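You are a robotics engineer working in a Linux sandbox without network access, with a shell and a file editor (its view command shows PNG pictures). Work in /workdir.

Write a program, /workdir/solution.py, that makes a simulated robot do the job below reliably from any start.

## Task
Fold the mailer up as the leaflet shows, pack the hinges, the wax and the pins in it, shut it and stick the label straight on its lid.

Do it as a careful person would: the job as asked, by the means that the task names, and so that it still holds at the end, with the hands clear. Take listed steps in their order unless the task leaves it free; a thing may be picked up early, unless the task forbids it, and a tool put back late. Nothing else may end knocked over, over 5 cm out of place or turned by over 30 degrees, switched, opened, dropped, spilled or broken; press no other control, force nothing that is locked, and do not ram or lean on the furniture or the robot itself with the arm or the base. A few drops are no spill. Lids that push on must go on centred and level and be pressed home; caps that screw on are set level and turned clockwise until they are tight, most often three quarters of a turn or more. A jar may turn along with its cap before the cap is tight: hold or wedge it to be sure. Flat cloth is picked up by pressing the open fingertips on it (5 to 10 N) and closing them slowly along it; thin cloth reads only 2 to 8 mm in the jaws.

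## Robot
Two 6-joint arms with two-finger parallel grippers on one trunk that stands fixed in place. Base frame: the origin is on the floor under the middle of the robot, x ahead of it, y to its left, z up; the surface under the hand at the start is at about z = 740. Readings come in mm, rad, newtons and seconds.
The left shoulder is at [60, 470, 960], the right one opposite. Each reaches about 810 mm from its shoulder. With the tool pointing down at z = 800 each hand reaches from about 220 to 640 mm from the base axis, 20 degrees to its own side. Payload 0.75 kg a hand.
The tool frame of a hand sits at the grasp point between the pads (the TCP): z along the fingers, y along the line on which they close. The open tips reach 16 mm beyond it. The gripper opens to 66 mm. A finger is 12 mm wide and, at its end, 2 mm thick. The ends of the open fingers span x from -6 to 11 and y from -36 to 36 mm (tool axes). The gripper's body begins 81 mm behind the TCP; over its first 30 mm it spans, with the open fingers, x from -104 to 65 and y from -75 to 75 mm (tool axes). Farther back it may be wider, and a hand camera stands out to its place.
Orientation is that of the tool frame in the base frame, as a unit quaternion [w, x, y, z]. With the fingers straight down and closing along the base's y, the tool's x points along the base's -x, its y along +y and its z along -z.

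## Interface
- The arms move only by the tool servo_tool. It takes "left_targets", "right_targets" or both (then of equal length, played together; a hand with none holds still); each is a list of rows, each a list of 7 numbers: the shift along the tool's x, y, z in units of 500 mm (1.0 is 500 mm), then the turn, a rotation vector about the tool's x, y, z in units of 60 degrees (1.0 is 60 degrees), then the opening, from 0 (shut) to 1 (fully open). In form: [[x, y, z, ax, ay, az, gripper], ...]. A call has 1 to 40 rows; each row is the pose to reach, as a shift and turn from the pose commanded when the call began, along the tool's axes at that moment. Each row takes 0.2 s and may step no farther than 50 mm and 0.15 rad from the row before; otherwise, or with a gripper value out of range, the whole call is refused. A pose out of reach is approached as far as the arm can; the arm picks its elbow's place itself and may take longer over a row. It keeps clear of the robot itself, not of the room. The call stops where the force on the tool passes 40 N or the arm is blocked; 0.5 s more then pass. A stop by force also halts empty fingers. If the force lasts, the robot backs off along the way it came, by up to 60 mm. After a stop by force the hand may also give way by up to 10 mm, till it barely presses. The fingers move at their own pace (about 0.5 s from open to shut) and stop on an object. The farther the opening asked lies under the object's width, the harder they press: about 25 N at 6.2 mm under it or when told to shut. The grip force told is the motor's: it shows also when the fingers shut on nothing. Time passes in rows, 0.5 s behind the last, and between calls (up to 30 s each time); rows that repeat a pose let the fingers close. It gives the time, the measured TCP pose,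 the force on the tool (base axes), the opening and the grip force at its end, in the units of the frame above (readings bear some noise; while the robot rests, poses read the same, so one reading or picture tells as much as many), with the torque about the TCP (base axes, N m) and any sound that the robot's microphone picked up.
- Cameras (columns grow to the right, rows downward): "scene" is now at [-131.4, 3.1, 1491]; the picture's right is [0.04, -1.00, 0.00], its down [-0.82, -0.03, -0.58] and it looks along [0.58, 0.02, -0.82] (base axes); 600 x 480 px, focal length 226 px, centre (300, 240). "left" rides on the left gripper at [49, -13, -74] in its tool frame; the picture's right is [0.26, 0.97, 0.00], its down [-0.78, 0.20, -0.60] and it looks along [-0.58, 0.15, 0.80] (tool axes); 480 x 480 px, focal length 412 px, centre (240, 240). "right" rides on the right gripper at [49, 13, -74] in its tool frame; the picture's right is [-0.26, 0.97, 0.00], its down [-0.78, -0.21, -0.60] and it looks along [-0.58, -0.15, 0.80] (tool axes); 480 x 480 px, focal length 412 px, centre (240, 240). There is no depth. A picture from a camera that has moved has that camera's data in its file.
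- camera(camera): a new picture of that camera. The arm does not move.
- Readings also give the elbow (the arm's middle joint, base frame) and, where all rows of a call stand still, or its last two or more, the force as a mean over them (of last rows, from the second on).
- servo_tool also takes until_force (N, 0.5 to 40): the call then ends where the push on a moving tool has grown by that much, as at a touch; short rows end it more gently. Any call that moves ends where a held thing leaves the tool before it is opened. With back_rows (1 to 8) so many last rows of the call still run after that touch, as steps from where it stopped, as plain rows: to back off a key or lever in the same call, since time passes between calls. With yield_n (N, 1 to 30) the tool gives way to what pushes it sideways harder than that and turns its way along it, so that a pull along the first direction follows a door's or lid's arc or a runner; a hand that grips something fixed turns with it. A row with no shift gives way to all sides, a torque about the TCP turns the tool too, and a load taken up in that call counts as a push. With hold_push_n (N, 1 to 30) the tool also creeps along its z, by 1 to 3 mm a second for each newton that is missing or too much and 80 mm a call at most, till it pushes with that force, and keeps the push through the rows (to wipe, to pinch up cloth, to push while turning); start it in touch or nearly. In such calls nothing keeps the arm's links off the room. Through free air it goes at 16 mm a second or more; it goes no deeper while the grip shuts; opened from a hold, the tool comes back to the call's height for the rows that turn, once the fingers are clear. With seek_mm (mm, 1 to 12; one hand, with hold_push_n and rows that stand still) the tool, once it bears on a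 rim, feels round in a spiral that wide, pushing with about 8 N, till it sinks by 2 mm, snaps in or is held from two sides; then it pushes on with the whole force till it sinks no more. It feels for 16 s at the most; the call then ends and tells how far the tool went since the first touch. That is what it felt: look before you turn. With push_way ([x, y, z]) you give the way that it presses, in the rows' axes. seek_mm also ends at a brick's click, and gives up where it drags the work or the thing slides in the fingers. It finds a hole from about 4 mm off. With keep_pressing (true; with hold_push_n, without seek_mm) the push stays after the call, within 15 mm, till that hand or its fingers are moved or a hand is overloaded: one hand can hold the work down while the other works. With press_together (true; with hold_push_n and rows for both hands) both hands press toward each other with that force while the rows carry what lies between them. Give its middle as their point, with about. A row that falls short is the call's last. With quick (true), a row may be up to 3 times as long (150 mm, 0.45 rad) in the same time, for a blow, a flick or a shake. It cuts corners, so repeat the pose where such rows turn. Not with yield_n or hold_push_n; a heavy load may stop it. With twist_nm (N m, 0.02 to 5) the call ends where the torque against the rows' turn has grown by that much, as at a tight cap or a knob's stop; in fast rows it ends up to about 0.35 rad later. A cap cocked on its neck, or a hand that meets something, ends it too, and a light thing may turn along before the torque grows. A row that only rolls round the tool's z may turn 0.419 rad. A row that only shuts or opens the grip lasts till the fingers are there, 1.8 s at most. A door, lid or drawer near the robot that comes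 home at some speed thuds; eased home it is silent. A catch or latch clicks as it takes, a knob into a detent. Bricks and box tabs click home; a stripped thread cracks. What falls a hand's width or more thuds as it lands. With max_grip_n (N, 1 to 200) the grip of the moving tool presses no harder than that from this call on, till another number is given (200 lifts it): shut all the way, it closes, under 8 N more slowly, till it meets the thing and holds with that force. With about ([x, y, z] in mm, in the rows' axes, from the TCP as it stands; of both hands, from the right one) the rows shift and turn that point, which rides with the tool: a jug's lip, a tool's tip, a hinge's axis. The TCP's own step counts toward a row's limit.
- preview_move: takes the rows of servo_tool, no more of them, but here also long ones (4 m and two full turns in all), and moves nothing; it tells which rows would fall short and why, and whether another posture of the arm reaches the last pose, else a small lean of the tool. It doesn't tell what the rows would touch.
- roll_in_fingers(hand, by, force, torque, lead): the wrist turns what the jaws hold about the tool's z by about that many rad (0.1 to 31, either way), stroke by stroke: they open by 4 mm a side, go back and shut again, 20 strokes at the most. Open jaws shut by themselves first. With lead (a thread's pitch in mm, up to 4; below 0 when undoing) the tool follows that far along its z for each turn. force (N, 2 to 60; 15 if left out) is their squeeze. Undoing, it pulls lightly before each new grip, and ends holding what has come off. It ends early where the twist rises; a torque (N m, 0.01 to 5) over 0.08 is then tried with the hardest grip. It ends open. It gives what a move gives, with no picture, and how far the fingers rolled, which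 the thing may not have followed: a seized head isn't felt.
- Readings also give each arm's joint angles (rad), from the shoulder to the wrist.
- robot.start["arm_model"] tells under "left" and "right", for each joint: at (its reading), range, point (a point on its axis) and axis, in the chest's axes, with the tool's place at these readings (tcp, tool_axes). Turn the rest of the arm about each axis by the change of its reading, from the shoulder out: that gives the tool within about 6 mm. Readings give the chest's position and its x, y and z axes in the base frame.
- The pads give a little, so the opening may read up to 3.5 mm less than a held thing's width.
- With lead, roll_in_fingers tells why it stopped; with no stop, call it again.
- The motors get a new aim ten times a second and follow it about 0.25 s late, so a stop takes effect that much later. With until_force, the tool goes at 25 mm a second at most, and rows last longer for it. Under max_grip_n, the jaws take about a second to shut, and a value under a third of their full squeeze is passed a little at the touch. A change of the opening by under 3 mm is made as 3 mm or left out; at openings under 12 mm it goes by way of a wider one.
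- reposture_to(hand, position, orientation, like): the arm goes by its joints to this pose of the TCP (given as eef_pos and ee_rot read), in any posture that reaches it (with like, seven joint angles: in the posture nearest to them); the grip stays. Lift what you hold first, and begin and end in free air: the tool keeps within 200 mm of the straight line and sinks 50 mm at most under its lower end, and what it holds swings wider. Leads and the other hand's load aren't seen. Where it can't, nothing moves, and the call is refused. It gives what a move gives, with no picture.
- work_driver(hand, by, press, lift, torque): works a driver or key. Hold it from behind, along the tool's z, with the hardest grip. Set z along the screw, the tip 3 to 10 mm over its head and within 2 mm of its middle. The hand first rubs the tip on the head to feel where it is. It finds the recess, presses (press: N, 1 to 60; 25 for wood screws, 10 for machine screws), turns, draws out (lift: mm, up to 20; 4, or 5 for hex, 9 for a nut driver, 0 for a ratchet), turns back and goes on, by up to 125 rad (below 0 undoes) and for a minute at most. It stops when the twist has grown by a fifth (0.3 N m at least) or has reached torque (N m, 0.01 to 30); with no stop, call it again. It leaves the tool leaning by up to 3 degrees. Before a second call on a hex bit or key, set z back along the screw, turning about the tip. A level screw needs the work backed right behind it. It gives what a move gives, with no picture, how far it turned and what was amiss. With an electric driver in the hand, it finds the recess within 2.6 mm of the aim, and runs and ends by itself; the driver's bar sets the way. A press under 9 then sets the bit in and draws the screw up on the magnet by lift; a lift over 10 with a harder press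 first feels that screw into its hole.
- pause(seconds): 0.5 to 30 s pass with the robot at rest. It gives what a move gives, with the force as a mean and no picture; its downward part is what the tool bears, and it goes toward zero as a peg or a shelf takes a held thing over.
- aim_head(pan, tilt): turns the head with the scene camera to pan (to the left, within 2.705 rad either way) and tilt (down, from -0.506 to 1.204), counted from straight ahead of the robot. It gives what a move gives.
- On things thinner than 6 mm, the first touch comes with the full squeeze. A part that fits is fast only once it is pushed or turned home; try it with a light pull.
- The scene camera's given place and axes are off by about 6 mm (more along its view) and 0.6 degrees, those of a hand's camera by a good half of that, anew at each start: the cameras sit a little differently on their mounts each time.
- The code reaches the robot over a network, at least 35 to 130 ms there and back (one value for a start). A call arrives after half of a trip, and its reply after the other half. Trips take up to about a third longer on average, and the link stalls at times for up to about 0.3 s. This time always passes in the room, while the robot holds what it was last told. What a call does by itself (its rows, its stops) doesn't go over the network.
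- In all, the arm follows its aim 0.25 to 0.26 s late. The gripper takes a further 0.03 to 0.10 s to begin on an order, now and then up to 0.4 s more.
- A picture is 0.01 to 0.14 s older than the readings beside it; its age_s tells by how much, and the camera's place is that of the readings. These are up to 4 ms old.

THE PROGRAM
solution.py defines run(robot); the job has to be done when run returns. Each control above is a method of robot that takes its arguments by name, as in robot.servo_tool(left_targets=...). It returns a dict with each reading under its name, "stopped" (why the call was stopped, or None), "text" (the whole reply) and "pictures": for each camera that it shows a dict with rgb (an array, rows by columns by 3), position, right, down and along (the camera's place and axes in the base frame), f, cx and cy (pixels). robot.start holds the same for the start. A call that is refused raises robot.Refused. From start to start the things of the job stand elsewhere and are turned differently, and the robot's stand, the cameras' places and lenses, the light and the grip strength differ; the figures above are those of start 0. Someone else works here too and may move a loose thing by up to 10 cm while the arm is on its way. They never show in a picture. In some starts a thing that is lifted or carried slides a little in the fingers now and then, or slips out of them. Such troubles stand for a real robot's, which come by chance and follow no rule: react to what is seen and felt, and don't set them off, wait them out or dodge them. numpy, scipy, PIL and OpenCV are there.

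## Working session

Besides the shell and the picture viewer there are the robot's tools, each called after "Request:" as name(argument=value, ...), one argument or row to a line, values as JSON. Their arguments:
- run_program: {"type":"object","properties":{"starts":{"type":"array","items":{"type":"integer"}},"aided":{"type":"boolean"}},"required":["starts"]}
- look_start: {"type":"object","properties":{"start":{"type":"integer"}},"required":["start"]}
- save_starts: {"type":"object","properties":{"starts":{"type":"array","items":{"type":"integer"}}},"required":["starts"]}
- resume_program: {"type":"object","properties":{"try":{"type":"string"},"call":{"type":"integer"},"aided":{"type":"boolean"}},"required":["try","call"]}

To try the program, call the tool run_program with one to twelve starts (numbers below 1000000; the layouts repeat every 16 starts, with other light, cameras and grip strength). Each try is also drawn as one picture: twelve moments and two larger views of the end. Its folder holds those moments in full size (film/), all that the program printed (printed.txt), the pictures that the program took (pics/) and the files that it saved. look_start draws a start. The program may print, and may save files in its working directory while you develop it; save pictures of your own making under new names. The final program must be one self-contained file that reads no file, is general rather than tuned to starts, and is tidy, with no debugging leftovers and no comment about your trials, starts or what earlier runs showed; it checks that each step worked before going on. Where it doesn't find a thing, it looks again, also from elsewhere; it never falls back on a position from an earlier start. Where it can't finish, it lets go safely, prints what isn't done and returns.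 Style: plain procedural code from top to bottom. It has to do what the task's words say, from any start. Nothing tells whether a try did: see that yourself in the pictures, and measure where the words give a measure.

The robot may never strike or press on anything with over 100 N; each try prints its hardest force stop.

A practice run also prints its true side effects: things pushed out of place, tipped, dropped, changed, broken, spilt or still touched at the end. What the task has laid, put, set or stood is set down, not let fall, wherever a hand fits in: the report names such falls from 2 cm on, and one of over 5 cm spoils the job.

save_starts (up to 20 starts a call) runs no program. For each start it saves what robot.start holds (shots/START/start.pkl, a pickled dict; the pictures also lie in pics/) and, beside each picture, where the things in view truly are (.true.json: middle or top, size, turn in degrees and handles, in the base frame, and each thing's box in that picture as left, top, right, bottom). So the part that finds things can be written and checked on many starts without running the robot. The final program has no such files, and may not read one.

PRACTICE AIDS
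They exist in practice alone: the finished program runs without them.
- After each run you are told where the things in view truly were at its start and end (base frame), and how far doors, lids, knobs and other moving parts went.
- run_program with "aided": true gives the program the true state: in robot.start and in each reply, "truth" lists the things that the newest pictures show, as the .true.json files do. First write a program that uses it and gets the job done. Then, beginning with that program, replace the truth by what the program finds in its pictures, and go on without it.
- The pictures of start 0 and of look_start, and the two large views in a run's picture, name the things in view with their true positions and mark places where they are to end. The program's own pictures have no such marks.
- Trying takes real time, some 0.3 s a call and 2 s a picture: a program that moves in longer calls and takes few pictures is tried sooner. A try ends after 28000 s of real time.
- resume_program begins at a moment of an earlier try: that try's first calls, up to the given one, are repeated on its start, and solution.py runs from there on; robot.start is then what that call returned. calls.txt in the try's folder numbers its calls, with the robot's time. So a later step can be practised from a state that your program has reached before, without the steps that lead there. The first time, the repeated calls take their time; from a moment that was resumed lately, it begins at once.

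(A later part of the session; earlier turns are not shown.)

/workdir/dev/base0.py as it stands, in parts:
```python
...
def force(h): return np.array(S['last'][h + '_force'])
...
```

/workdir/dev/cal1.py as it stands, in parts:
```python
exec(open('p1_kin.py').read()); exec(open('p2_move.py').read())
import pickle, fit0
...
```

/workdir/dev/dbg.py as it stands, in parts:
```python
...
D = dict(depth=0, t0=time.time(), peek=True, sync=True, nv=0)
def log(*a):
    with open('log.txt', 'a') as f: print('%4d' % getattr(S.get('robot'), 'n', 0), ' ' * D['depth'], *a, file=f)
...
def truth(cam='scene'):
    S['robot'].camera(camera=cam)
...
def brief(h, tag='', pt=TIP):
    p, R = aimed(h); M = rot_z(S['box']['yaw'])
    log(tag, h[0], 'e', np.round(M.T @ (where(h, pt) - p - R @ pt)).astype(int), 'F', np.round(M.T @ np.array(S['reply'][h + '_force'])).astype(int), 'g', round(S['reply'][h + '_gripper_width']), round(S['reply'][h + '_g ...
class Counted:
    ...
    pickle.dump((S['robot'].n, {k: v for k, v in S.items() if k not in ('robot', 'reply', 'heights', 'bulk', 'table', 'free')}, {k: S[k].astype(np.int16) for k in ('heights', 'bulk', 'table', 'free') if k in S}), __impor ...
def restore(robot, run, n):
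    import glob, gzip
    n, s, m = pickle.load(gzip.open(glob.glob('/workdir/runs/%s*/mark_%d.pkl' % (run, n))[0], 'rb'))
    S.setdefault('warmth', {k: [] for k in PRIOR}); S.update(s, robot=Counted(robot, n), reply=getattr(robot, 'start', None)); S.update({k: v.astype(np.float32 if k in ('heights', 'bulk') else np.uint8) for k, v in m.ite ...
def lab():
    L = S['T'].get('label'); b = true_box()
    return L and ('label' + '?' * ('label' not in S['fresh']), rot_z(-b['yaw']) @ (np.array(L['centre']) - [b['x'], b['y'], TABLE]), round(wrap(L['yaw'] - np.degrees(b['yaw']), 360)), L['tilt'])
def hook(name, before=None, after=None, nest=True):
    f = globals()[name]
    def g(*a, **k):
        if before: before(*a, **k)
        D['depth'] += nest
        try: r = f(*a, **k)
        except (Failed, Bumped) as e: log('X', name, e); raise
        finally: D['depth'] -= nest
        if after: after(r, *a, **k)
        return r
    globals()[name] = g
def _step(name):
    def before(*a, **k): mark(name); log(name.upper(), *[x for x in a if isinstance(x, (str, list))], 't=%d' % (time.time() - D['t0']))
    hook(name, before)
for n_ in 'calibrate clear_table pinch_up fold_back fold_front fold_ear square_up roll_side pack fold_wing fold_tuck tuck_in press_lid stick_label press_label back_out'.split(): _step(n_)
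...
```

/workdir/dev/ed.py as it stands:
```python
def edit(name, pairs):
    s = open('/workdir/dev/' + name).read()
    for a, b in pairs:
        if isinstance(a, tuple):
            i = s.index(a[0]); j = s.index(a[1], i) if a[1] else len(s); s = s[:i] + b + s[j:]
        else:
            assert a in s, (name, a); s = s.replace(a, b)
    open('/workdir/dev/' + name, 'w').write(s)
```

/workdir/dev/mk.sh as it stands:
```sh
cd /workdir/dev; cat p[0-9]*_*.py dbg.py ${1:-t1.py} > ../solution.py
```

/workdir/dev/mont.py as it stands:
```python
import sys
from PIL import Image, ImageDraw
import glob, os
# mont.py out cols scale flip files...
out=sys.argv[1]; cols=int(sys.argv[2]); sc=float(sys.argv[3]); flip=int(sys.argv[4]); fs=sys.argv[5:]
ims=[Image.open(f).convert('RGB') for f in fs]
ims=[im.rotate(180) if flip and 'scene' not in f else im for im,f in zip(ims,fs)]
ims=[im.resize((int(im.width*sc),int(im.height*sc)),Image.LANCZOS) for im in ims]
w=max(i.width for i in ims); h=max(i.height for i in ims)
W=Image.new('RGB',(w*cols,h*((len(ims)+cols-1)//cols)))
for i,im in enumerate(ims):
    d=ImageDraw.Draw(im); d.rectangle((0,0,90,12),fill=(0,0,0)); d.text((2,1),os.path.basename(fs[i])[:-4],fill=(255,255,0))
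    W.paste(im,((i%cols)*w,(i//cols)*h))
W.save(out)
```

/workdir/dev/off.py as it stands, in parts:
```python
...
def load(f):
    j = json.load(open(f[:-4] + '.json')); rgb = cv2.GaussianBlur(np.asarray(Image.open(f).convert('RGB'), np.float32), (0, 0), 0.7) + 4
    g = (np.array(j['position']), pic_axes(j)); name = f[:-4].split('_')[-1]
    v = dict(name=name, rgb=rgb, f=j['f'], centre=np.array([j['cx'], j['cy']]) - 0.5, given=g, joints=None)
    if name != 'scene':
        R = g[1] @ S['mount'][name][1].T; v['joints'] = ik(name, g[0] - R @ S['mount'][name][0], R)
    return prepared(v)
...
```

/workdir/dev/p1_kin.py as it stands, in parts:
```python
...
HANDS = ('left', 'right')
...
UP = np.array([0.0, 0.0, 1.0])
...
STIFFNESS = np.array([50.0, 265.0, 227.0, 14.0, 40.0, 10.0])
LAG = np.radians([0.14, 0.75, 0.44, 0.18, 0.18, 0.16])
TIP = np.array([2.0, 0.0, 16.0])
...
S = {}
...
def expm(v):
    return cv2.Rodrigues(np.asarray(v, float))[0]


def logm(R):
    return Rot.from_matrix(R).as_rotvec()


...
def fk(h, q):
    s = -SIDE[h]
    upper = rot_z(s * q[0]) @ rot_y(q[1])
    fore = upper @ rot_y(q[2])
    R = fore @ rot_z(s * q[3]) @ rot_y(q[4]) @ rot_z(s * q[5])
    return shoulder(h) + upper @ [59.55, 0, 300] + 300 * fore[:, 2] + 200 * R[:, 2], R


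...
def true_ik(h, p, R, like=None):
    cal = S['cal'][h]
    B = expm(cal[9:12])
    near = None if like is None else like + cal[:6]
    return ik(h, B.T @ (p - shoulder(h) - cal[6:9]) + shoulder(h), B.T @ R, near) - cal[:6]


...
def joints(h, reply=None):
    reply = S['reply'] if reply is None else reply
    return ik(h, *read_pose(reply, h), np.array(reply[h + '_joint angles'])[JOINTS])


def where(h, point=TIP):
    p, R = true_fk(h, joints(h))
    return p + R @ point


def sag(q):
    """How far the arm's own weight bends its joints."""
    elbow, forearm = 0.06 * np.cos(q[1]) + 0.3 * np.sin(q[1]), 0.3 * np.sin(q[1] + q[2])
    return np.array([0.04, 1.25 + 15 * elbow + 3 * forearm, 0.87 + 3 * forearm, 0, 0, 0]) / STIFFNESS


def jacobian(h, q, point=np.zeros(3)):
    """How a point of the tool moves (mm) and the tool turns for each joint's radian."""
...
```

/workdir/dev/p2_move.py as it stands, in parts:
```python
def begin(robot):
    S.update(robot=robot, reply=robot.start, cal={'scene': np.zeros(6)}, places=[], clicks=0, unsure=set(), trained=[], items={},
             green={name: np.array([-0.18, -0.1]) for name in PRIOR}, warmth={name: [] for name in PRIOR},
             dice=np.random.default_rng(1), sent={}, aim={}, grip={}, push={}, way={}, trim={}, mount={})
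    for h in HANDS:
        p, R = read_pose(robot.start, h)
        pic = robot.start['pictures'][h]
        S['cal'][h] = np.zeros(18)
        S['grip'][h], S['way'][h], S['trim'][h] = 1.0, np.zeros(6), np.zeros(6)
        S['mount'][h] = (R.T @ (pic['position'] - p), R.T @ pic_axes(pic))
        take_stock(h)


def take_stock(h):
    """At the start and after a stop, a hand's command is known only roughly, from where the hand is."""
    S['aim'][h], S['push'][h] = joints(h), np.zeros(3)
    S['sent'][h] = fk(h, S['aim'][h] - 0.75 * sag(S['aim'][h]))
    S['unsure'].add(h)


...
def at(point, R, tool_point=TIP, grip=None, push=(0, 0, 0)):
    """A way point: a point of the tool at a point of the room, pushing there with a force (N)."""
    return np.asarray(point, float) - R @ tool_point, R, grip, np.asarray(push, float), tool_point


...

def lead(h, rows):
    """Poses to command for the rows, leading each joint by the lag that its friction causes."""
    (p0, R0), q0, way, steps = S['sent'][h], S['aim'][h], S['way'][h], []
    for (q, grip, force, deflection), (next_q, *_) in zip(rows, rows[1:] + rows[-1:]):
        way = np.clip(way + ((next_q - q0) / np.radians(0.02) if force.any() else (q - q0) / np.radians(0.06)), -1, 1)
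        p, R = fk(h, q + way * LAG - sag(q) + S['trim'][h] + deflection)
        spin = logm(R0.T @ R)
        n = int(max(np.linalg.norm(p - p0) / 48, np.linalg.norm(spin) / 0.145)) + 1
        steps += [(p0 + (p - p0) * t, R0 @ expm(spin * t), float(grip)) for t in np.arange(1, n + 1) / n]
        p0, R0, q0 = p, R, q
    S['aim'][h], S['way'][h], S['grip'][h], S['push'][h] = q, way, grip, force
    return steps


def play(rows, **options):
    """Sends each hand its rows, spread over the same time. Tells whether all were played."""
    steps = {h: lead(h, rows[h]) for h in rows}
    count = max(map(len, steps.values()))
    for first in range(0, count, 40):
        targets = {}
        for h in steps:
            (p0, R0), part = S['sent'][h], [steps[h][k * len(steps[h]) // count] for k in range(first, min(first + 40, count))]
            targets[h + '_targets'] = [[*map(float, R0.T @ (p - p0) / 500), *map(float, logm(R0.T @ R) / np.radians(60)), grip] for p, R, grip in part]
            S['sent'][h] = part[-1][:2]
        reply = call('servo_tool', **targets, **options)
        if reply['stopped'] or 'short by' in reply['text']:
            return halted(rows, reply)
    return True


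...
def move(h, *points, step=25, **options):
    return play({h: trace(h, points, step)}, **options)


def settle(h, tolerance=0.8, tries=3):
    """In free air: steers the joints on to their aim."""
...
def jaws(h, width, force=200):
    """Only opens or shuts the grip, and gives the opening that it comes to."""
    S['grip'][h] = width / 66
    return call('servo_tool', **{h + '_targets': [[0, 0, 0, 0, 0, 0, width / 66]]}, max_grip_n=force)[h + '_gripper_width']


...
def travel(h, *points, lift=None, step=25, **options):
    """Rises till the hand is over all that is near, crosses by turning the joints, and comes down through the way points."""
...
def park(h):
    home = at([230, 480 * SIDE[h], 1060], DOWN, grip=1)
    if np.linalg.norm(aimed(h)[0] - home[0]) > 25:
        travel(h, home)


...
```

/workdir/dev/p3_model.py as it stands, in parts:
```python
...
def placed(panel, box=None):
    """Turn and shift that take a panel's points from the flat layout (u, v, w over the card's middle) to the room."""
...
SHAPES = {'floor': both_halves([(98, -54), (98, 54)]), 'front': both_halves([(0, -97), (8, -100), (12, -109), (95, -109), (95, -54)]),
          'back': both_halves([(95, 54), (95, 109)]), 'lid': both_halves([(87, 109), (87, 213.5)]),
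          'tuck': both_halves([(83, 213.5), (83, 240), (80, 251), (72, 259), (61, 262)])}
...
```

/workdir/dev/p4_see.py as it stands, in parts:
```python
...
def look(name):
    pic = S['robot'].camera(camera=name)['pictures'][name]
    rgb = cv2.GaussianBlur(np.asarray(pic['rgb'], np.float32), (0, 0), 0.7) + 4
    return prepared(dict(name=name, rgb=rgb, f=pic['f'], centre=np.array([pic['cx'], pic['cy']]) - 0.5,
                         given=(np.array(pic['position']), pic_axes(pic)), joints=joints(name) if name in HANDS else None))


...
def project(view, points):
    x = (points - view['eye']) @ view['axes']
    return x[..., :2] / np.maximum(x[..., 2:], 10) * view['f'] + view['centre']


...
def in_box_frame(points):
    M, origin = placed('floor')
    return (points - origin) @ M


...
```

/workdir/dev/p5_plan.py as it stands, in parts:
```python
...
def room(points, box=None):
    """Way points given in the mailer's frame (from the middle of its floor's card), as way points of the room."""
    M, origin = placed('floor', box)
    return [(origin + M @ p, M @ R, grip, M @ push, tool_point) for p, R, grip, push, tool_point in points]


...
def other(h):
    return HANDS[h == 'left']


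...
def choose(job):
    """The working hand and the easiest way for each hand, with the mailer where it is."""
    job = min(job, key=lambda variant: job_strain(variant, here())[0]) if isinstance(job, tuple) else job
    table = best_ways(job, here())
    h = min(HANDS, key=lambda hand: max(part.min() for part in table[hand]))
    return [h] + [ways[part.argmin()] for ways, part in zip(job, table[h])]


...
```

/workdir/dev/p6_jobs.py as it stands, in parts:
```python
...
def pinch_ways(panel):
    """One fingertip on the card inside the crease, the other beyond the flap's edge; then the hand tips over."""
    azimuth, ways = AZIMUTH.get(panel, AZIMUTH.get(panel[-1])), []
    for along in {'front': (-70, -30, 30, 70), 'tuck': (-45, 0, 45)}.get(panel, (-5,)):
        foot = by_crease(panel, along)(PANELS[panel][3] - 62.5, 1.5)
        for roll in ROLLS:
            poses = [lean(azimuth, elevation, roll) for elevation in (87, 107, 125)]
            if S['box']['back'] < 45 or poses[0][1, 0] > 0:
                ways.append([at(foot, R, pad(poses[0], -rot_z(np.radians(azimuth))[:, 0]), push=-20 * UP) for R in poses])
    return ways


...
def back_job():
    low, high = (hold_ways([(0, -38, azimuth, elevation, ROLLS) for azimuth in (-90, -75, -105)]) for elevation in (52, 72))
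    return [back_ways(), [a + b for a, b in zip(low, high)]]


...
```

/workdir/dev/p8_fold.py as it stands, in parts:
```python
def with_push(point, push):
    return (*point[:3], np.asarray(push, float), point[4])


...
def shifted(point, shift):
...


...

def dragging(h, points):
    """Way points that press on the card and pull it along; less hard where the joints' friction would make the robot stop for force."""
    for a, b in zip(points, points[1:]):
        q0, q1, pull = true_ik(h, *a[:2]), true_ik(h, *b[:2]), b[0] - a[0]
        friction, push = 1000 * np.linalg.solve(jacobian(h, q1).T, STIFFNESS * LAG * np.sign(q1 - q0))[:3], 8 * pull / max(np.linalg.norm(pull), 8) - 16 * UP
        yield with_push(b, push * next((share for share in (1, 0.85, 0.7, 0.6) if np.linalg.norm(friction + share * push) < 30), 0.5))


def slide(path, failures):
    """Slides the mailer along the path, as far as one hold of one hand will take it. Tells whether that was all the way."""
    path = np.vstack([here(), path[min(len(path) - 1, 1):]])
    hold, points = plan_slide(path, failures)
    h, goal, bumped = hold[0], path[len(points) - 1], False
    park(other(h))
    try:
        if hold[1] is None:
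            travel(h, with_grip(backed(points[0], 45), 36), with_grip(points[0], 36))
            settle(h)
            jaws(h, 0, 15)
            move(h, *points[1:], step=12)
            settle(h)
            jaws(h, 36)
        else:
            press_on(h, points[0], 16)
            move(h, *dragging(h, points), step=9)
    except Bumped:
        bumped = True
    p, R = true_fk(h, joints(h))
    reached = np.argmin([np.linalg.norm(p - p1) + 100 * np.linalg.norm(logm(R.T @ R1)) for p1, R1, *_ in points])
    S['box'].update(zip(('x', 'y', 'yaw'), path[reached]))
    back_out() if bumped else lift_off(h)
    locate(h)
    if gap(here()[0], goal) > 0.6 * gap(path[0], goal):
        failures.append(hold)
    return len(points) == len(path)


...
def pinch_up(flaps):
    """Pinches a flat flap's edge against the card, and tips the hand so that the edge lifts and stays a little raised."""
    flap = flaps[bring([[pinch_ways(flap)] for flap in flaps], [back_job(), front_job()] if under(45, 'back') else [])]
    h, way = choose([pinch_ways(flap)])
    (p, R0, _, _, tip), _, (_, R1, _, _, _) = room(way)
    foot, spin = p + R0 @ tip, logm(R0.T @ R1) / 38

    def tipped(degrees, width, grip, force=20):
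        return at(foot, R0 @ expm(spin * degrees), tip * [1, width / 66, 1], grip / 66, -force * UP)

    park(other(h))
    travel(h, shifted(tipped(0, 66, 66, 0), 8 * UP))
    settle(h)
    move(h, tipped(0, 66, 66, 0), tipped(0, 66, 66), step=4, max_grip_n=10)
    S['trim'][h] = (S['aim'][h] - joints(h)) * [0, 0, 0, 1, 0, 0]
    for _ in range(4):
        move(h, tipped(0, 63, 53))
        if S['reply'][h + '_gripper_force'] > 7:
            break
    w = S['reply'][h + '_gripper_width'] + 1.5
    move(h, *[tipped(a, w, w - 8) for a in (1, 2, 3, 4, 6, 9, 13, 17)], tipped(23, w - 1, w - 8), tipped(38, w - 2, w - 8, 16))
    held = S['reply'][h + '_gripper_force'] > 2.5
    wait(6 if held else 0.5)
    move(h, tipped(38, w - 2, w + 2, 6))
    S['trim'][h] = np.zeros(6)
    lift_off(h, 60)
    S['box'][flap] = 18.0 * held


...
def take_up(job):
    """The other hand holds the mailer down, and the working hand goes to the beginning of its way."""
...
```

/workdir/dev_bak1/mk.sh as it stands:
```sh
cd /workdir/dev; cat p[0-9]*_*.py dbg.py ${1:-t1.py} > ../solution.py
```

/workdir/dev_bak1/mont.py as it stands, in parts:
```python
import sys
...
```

```bash
cd /workdir/dev; cat > e1.py <<'EOF'
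from ed import edit
edit('dbg.py', [(("def restore(", "def lab()"), '''def restore(robot, run, n):
    import glob, gzip
    folder = glob.glob('/workdir/runs/%s*' % run)[0]
    k = max(k for k in (int(f.split('_')[-1][:-4]) for f in glob.glob(folder + '/mark_*.pkl')) if k <= n)
    _, s, m = pickle.load(gzip.open(folder + '/mark_%d.pkl' % k, 'rb'))
    S.update(s, robot=Counted(robot, n), reply=getattr(robot, 'start', None)); S.update({k: v.astype(np.float32 if k in ('heights', 'bulk') else np.uint8) for k, v in m.items()})
    if k < n:
        S['box'].update(pickle.load(open(folder + '/views_%04d.pkl' % n, 'rb'))['got'])
        for h in HANDS if S['reply'] else (): take_stock(h)
def shot(h, name, box=None):
    v = look(h); im = np.ascontiguousarray(np.asarray(v['raw'], np.uint8)[..., ::-1])
    for k, sh in SHAPES.items():
        R, p = placed(k, box); P = np.c_[sh, np.zeros(len(sh))] @ R.T + p
        for a, b in zip(P, np.roll(P, -1, 0)):
            L = np.linspace(a, b, 12); L = L[(L - v['eye']) @ v['axes'][:, 2] > 15]
            if len(L) > 1: cv2.polylines(im, [np.round(project(v, L).clip(-3000, 3000) * 16).astype(np.int32)], False, (0, 0, 255), 1, cv2.LINE_AA, 4)
    for g in HANDS:
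        for s in (-1, 1): cv2.circle(im, tuple(np.round(project(v, where(g, TIP + [0, s * S['reply'][g + '_gripper_width'] / 2, 0])).clip(-3000, 3000)).astype(int).tolist()), 3, (255, 255, 0), 1)
    cv2.putText(im, name, (5, 20), 0, 0.6, (255, 0, 0), 2); cv2.imwrite('shot_%04d.png' % S['robot'].n, im)
    return v
''')])
EOF
python e1.py; cat > t1.py <<'EOF'
def run(robot):
    restore(robot, '107_start0', 183); D['peek'] = False
    flap = 'front'
    h, way = choose([pinch_ways(flap)])
    (p, R0, _, _, tip), _, (_, R1, _, _, _) = room(way)
    foot, spin = p + R0 @ tip, logm(R0.T @ R1) / 38
    def tipped(degrees, width, grip, force=20):
        return at(foot, R0 @ expm(spin * degrees), tip * [1, width / 66, 1], grip / 66, -force * UP)
    park(other(h)); log(in_box_frame(foot), tip, np.degrees(true_ik(h, p, R0)))
    travel(h, shifted(tipped(0, 66, 66, 0), 8 * UP)); brief(h, 'hover', tip)
    settle(h); brief(h, 'settled', tip); shot(h, 'hover')
    move(h, tipped(0, 66, 66, 0), step=4, max_grip_n=10); brief(h, 'touch', tip); shot(h, 'touch')
    move(h, tipped(0, 66, 66, 10), step=4, max_grip_n=10); brief(h, '10', tip); shot(h, '10')
    move(h, tipped(0, 66, 66), step=4, max_grip_n=10); brief(h, '20', tip); shot(h, '20')
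    move(h, tipped(0, 63, 53)); brief(h, 'close', tip); shot(h, 'close')
    move(h, tipped(0, 63, 53)); brief(h, 'close', tip); shot(h, 'close')
EOF
sh mk.sh
```

```text
(no output)
```

Request:
resume_program(
  try="107_start0",
  call=183,
  aided=true,
)

```text
start 0: the program ran to its end; ended at 475 s after 13 calls; force stops 0; side effects: parcel is still touched; parcel front is still touched; picture: runs/108_start0/film.png
truly, at the start (base frame, mm): mailer middle [345.0, 48.0, 741.0], turned -8.0 degrees; hinges middle [341.0, 455.0, 753.0], turned 104.0 degrees; mailer inside top [345.0, 52.0, 743.0], turned -8.0 degrees; wax middle [566.0, 404.0, 750.0], turned 119.0 degrees; pins middle [239.0, 336.0, 752.0], turned 27.0 degrees; label middle [502.0, -200.0, 815.0], turned -127.0 degrees; mailer front wall middle [333.0, -33.0, 741.0], turned to 0.0 degrees (shut 90.0, open 0.0); mailer left front ear middle [216.0, -14.0, 741.0], turned to -0.0 degrees (shut 90.0, open 0.0); mailer left outer wall middle [220.0, 66.0, 741.0], turned to -0.0 degrees (shut 90.0, open 0.0); mailer tuck flap middle [380.0, 283.0, 741.0], turned to -0.0 degrees (shut 90.0, open 0.0); mailer right front ear middle [450.0, -49.0, 741.0], turned to -0.0 degrees (shut 90.0, open 0.0); mailer back wall middle [357.0, 128.0, 741.0], turned to -0.0 degrees (shut 90.0, open 0.0); mailer left back ear middle [239.0, 144.0, 741.0], turned to 0.0 degrees (shut 90.0, open 0.0); mailer right outer wall middle [469.0, 29.0, 741.0], turned to -0.0 degrees (shut 90.0, open 0.0); mailer lid middle [368.0, 207.0, 741.0], turned to -0.0 degrees (shut 90.0, open 0.0); mailer left lid wing middle [263.0, 224.0, 741.0], turned to 0.0 degrees (shut 90.0, open 0.0)
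truly, at the end (base frame, mm): mailer middle [338.0, 66.0, 741.0], turned 8.0 degrees; hinges middle [399.0, 625.0, 753.0], turned 180.0 degrees; mailer inside top [337.0, 70.0, 743.0], turned 8.0 degrees; wax middle [282.0, 625.0, 750.0], turned 0.0 degrees; pins middle [531.0, 629.0, 752.0], turned 180.0 degrees; label middle [502.0, -200.0, 815.0], turned -127.0 degrees; mailer front wall middle [349.0, -14.0, 742.0], turned to 0.1 degrees (shut 90.0, open 0.0); mailer left front ear middle [232.0, -30.0, 742.0], turned to 0.0 degrees (shut 90.0, open 0.0); mailer left outer wall middle [213.0, 48.0, 742.0], turned to 0.0 degrees (shut 90.0, open 0.0); mailer right front ear middle [467.0, 4.0, 742.0], turned to 0.0 degrees (shut 90.0, open 0.0); mailer back wall middle [326.0, 147.0, 742.0], turned to -0.0 degrees (shut 90.0, open 0.0); mailer right outer wall middle [463.0, 84.0, 742.0], turned to 0.0 degrees (shut 90.0, open 0.0); mailer left back ear middle [209.0, 129.0, 742.0], turned to 0.0 degrees (shut 90.0, open 0.0); mailer right back ear middle [444.0, 162.0, 742.0], turned to 0.1 degrees (shut 90.0, open 0.0); mailer right inner wall middle [523.0, 93.0, 742.0], turned to 0.0 degrees (shut 90.0, open 0.0); mailer lid middle [315.0, 226.0, 741.0], turned to 0.0 degrees (shut 90.0, open 0.0)
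truly, parts that move: mailer front wall turns from 90 (shut) to 0 (open) degrees: 0 at the start, 0 to 0.1 on the way, 0.1 at the end; mailer left front ear turns from 90 (shut) to 0 (open) degrees: -0 at the start, -0 to -0 on the way, 0 at the end; mailer left outer wall turns from 90 (shut) to 0 (open) degrees: -0 at the start, -0 to -0 on the way, 0 at the end; mailer tuck flap turns from 90 (shut) to 0 (open) degrees: -0 at the start, -0 to 44.4 on the way, 18.7 at the end; mailer right front ear turns from 90 (shut) to 0 (open) degrees: -0 at the start, -0 to -0 on the way, 0 at the end; mailer back wall turns from 90 (shut) to 0 (open) degrees: -0 at the start, -0 to -0 on the way, -0 at the end; mailer left back ear turns from 90 (shut) to 0 (open) degrees: 0 at the start, 0 to 0 on the way, 0 at the end; mailer right outer wall turns from 90 (shut) to 0 (open) degrees: -0 at the start, -0 to -0 on the way, 0 at the end
```

```bash
cd /workdir; d=$(ls -d runs/108*); cat $d/log.txt; python dev/mont.py m.png 3 0.9 0 $d/shot_*.png
```

```text
 183  by left 0.88
 183  [-30.  -46.5   1.5] [ 2. 33. 16.] [61.1 56.9 55.6  0.7 70.9 71.7]
 184  hover l e [0 0 1] F [ 0 -1  1] g 64 0 (338 66 8) tuck:19
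 185  settled l e [0 0 0] F [-4 10  1] g 64 0 (338 66 8) tuck:19
 187  touch l e [ 1 -3  3] F [-2  5  2] g 64 0 (338 66 8) tuck:19
 189  10 l e [ 2 -3 -2] F [ 1  1 11] g 64 0 (338 66 8) tuck?19
 191  20 l e [ 2 -3 -2] F [-1  2 24] g 65 1 (338 66 8) tuck?19
 193  close l e [ 2 -2 -2] F [ 4 -9 14] g 59 9 (338 66 8) tuck?19
 195  close l e [ 2 -2 -2] F [ 4 -9 13] g 59 8 (338 66 8) tuck?19
```

View /workdir/m.png

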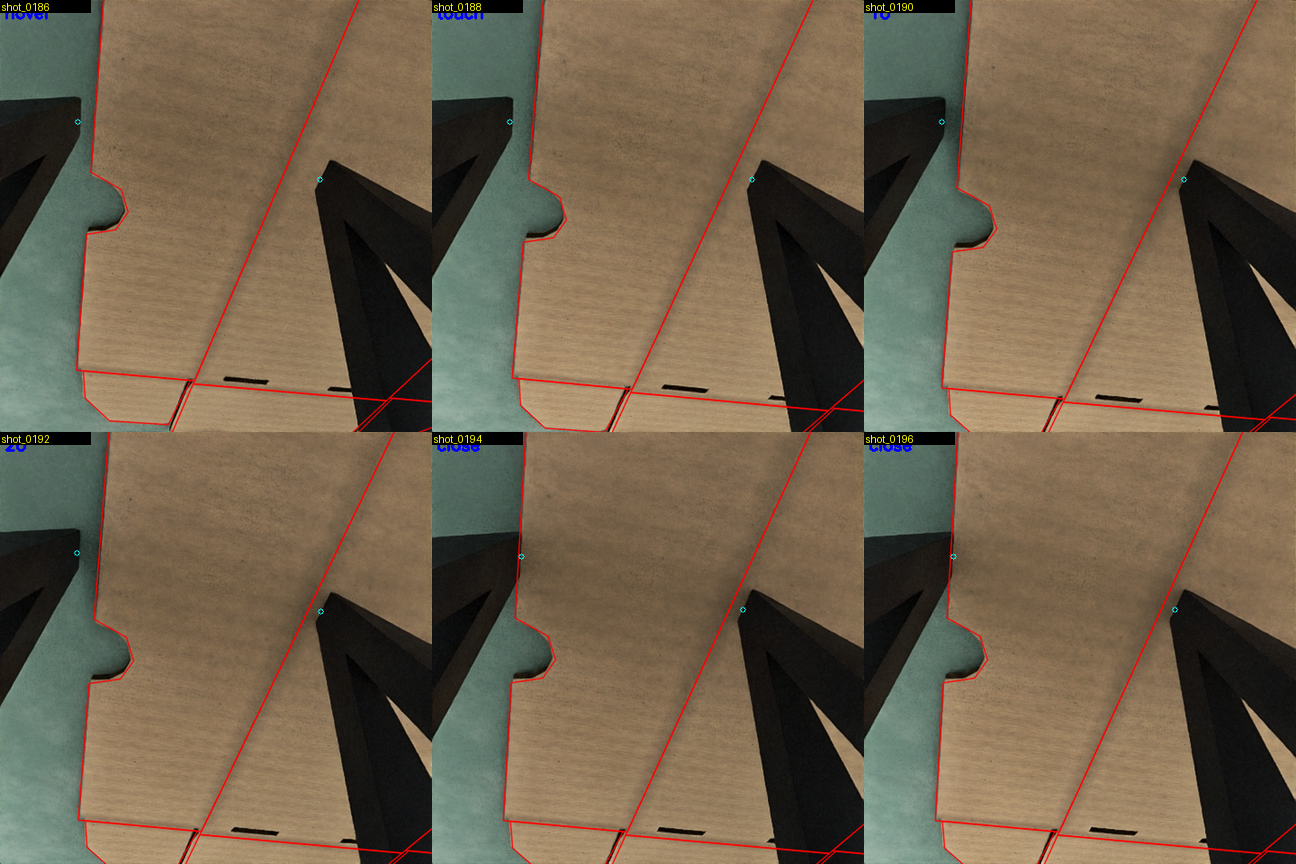

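```bash
cd /workdir/dev; cat > e1.py <<'EOF'
from ed import edit
edit('p2_move.py', [(("def lead(", "def play("), '''def lead(h, rows):
    """Poses to command for the rows: each joint is led by the lag that its friction causes, and by what its weight and the push bend it."""
    (p0, R0), q0, bent, way, steps = S['sent'][h], S['aim'][h], S['bent'][h], S['way'][h], []
    for (q, grip, force, deflection), (next_q, *_) in zip(rows, rows[1:] + rows[-1:]):
        motion = 3 * (next_q - q0) if force.any() else q - q0
        way = np.clip(way + (motion + 0.3 * (deflection - bent)) / np.radians(0.06), -1, 1)
        p, R = fk(h, q + way * LAG - sag(q) + S['trim'][h] + deflection * bearable(h, q, way, deflection))
        spin = logm(R0.T @ R)
        n = int(max(np.linalg.norm(p - p0) / 48, np.linalg.norm(spin) / 0.145)) + 1
        steps += [(p0 + (p - p0) * t, R0 @ expm(spin * t), min(float(grip), 1)) for t in np.arange(1, n + 1) / n]
        p0, R0, q0, bent = p, R, q, deflection
    S['aim'][h], S['way'][h], S['grip'][h], S['push'][h], S['bent'][h] = q, way, grip, force, bent
    return steps


'''),
("def lead(", '''def bearable(h, q, way, deflection):
    """The share of a push that can be given without a stop for force, since the joints' friction counts toward that."""
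    friction, push = 1000 * np.linalg.lstsq(jacobian(h, q).T, (STIFFNESS * [LAG * way, deflection]).T, rcond=None)[0][:3].T
    return next((share for share in (1, 0.9, 0.8, 0.7, 0.6) if np.linalg.norm(friction + share * push) < 33), 0.5)


def lead('''),
("S['aim'][h], S['push'][h] = joints(h), np.zeros(3)\n", "S['aim'][h], S['push'][h], S['bent'][h] = joints(h), np.zeros(3), np.zeros(6)\n"),
("trim={}, ", "trim={}, bent={}, ")])
edit('dbg.py', [("    if k < n:\n", "    S.setdefault('bent', {h: np.zeros(6) for h in HANDS})\n    if k < n:\n")])
edit('p8_fold.py', [(("def dragging(", "def slide("), '''def dragging(points):
    """Way points that press on the card and pull it along."""
    return [with_push(b, 8 * (b[0] - a[0]) / max(np.linalg.norm(b[0] - a[0]), 8) - 16 * UP) for a, b in zip(points, points[1:])]


'''), ("*dragging(h, points)", "*dragging(points)"),
(("    travel(h, shifted(tipped(0, 66, 66, 0), 8 * UP))", "    w = S['reply']"), '''    travel(h, shifted(tipped(0, 66, 66, 0), 7 * UP))
    settle(h)
    move(h, tipped(0, 66, 66, 0), tipped(0, 66, 66, 6), step=4)
    jaws(h, 58, 25)
    foot = where(h, tip * [1, 58 / 66, 1]) * [1, 1, 0] + foot * UP
    S['aim'][h] = joints(h)
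    move(h, tipped(0, 58, 58, 6), tipped(0, 58, 58))
    S['trim'][h] = (S['aim'][h] - joints(h)) * [0, 0, 0, 1, 0, 0]
    jaws(h, 50, 10)
''')])
edit('p6_jobs.py', [("PANELS[panel][3] - 62.5", "PANELS[panel][3] - 61.5")])
EOF
python e1.py; cat > t1.py <<'EOF'
def run(robot):
    restore(robot, '107_start7', 338); D['peek'] = False
    h, points, holder = take_up(back_job()); g = other(h)
    log(np.degrees(S['aim'][h]), [in_box_frame(p + R @ t).round().tolist() for p, R, _, _, t in points[:9]])
    shot(h, '0')
    for k in range(1, 7):
        move(h, points[k], step=9); shot(h, str(k)); truth(g); brief(h, str(k))
EOF
sh mk.sh
```

```text
(no output)
```

Request:
resume_program(
  try="107_start7",
  call=338,
  aided=true,
)

```text
start 7: the program ran to its end; ended at 996 s after 33 calls; force stops 0; side effects: parcel is still touched; parcel flap is still touched; picture: runs/109_start7/film.png
truly, at the start (base frame, mm): mailer middle [365.0, 29.0, 741.0], turned -107.0 degrees; hinges middle [320.0, 397.0, 753.0], turned -41.0 degrees; mailer inside top [369.0, 28.0, 743.0], turned -107.0 degrees; wax middle [482.0, 465.0, 750.0], turned -83.0 degrees; pins middle [619.0, 186.0, 752.0], turned 80.0 degrees; label middle [417.0, -301.0, 815.0], turned -75.0 degrees; mailer left inner wall middle [420.0, 207.0, 741.0], turned to 0.0 degrees (shut 90.0, open 0.0); mailer left wall top middle [411.0, 179.0, 741.0], turned to 0.0 degrees (shut 90.0, open 0.0); mailer left front ear middle [324.0, 166.0, 741.0], turned to -0.0 degrees (shut 90.0, open 0.0); mailer left outer wall middle [402.0, 149.0, 741.0], turned to -0.0 degrees (shut 90.0, open 0.0); mailer right front ear middle [253.0, -61.0, 741.0], turned to -0.0 degrees (shut 90.0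, open 0.0); mailer right outer wall middle [327.0, -92.0, 741.0], turned to -0.0 degrees (shut 90.0, open 0.0); mailer front wall middle [287.0, 53.0, 741.0], turned to 0.0 degrees (shut 90.0, open 0.0); mailer right wall top middle [318.0, -121.0, 741.0], turned to 0.0 degrees (shut 90.0, open 0.0); mailer left back ear middle [477.0, 118.0, 741.0], turned to 0.0 degrees (shut 90.0, open 0.0); mailer right inner wall middle [309.0, -150.0, 741.0], turned to 0.0 degrees (shut 90.0, open 0.0)
truly, at the end (base frame, mm): mailer middle [394.0, 67.0, 742.0], turned -3.0 degrees; hinges middle [529.0, 583.0, 753.0], turned -1.0 degrees; mailer inside top [395.0, 71.0, 743.0], turned -3.0 degrees; wax middle [401.0, 574.0, 750.0], turned 180.0 degrees; pins middle [618.0, 199.0, 752.0], turned 90.0 degrees; label middle [417.0, -301.0, 815.0], turned -75.0 degrees; mailer tuck flap middle [402.0, 202.0, 892.0], turned to 34.2 degrees (shut 90.0, open 0.0); mailer front wall middle [390.0, -13.0, 751.0], turned to 19.5 degrees (shut 90.0, open 0.0); mailer lid middle [401.0, 186.0, 820.0], turned to 33.5 degrees (shut 90.0, open 0.0); mailer right front ear middle [508.0, -19.0, 750.0], turned to 0.0 degrees (shut 90.0, open 0.0); mailer left front ear middle [271.0, -5.0, 750.0], turned to 0.0 degrees (shut 90.0, open 0.0); mailer back wall middle [399.0, 143.0, 757.0], turned to 33.7 degrees (shut 90.0, open 0.0); mailer right outer wall middle [520.0, 59.0, 742.0], turned to 0.1 degrees (shut 90.0, open 0.0); mailer left outer wall middle [268.0, 74.0, 742.0], turned to 0.0 degrees (shut 90.0, open 0.0); mailer right lid wing middle [508.0, 180.0, 821.0], turned to 0.2 degrees (shut 90.0, open 0.0); mailer left lid wing middle [295.0, 193.0, 821.0], turned to 0.3 degrees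 (shut 90.0, open 0.0)
truly, parts that move: mailer left inner wall turns from 90 (shut) to 0 (open) degrees: 0 at the start, 0 to 40.6 on the way, 18.9 at the end; mailer left wall top turns from 90 (shut) to 0 (open) degrees: 0 at the start, 0 to 6.9 on the way, 0.5 at the end; mailer left front ear turns from 90 (shut) to 0 (open) degrees: -0 at the start, -0 to -0 on the way, 0 at the end; mailer left outer wall turns from 90 (shut) to 0 (open) degrees: -0 at the start, -0.1 to 0.1 on the way, 0 at the end; mailer right front ear turns from 90 (shut) to 0 (open) degrees: -0 at the start, -0 to -0 on the way, 0 at the end; mailer right outer wall turns from 90 (shut) to 0 (open) degrees: -0 at the start, -0.1 to 0.3 on the way, 0.1 at the end; mailer front wall turns from 90 (shut) to 0 (open) degrees: 0 at the start, 0 to 41.4 on the way, 19.5 at the end; mailer right wall top turns from 90 (shut) to 0 (open) degrees: 0 at the start, 0 to 7.6 on the way, 0.4 at the end
```

```bash
cd /workdir; d=$(ls -d runs/109*); cat $d/log.txt; python dev/mont.py m.png 4 0.75 0 $d/shot_*.png $d/film/$(ls $d/film | tail -1)
```

```text
 338  by left 0.60
 352  [ -2.4  39.4 104.9  47.7  64.9 -52.7] [[-0.0, 274.0, 10.0], [-0.0, 264.0, 2.0], [-0.0, 252.0, 2.0], [0.0, 244.0, 38.0], [0.0, 228.0, 75.0], [0.0, 189.0, 126.0], [-0.0, 134.0, 165.0], [0.0, 65.0, 182.0], [-0.0, 3.0, 175.0]]
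 356  1 l e [1 1 1] F [-5  0  2] g 0 13 (394 67 -3) front:20 tuck:18 i-?19 i+?19
 359  2 l e [ 2  8 -1] F [3 5 0] g 0 12 (394 67 -3) front:20 tuck:17 i-?19 i+?19
 362  3 l e [2 5 1] F [ 4  4 -4] g 0 12 (394 67 -3) front:20 back:4 lid:5 tuck:32 i-?19 i+?19
 365  4 l e [2 4 1] F [-1  3 -4] g 0 12 (394 67 -3) front:20 back:10 lid:11 tuck:37 i-?19 i+?19
 368  5 l e [1 2 2] F [ 0  2 -3] g 0 12 (394 67 -3) front:20 back:23 lid:20 tuck:36 i-?19 i+?19
 371  6 l e [ 1  2 -1] F [ 0  1 -3] g 0 13 (394 67 -3) front:20 back:34 lid:34 tuck:34 i-?19 i+?19
```

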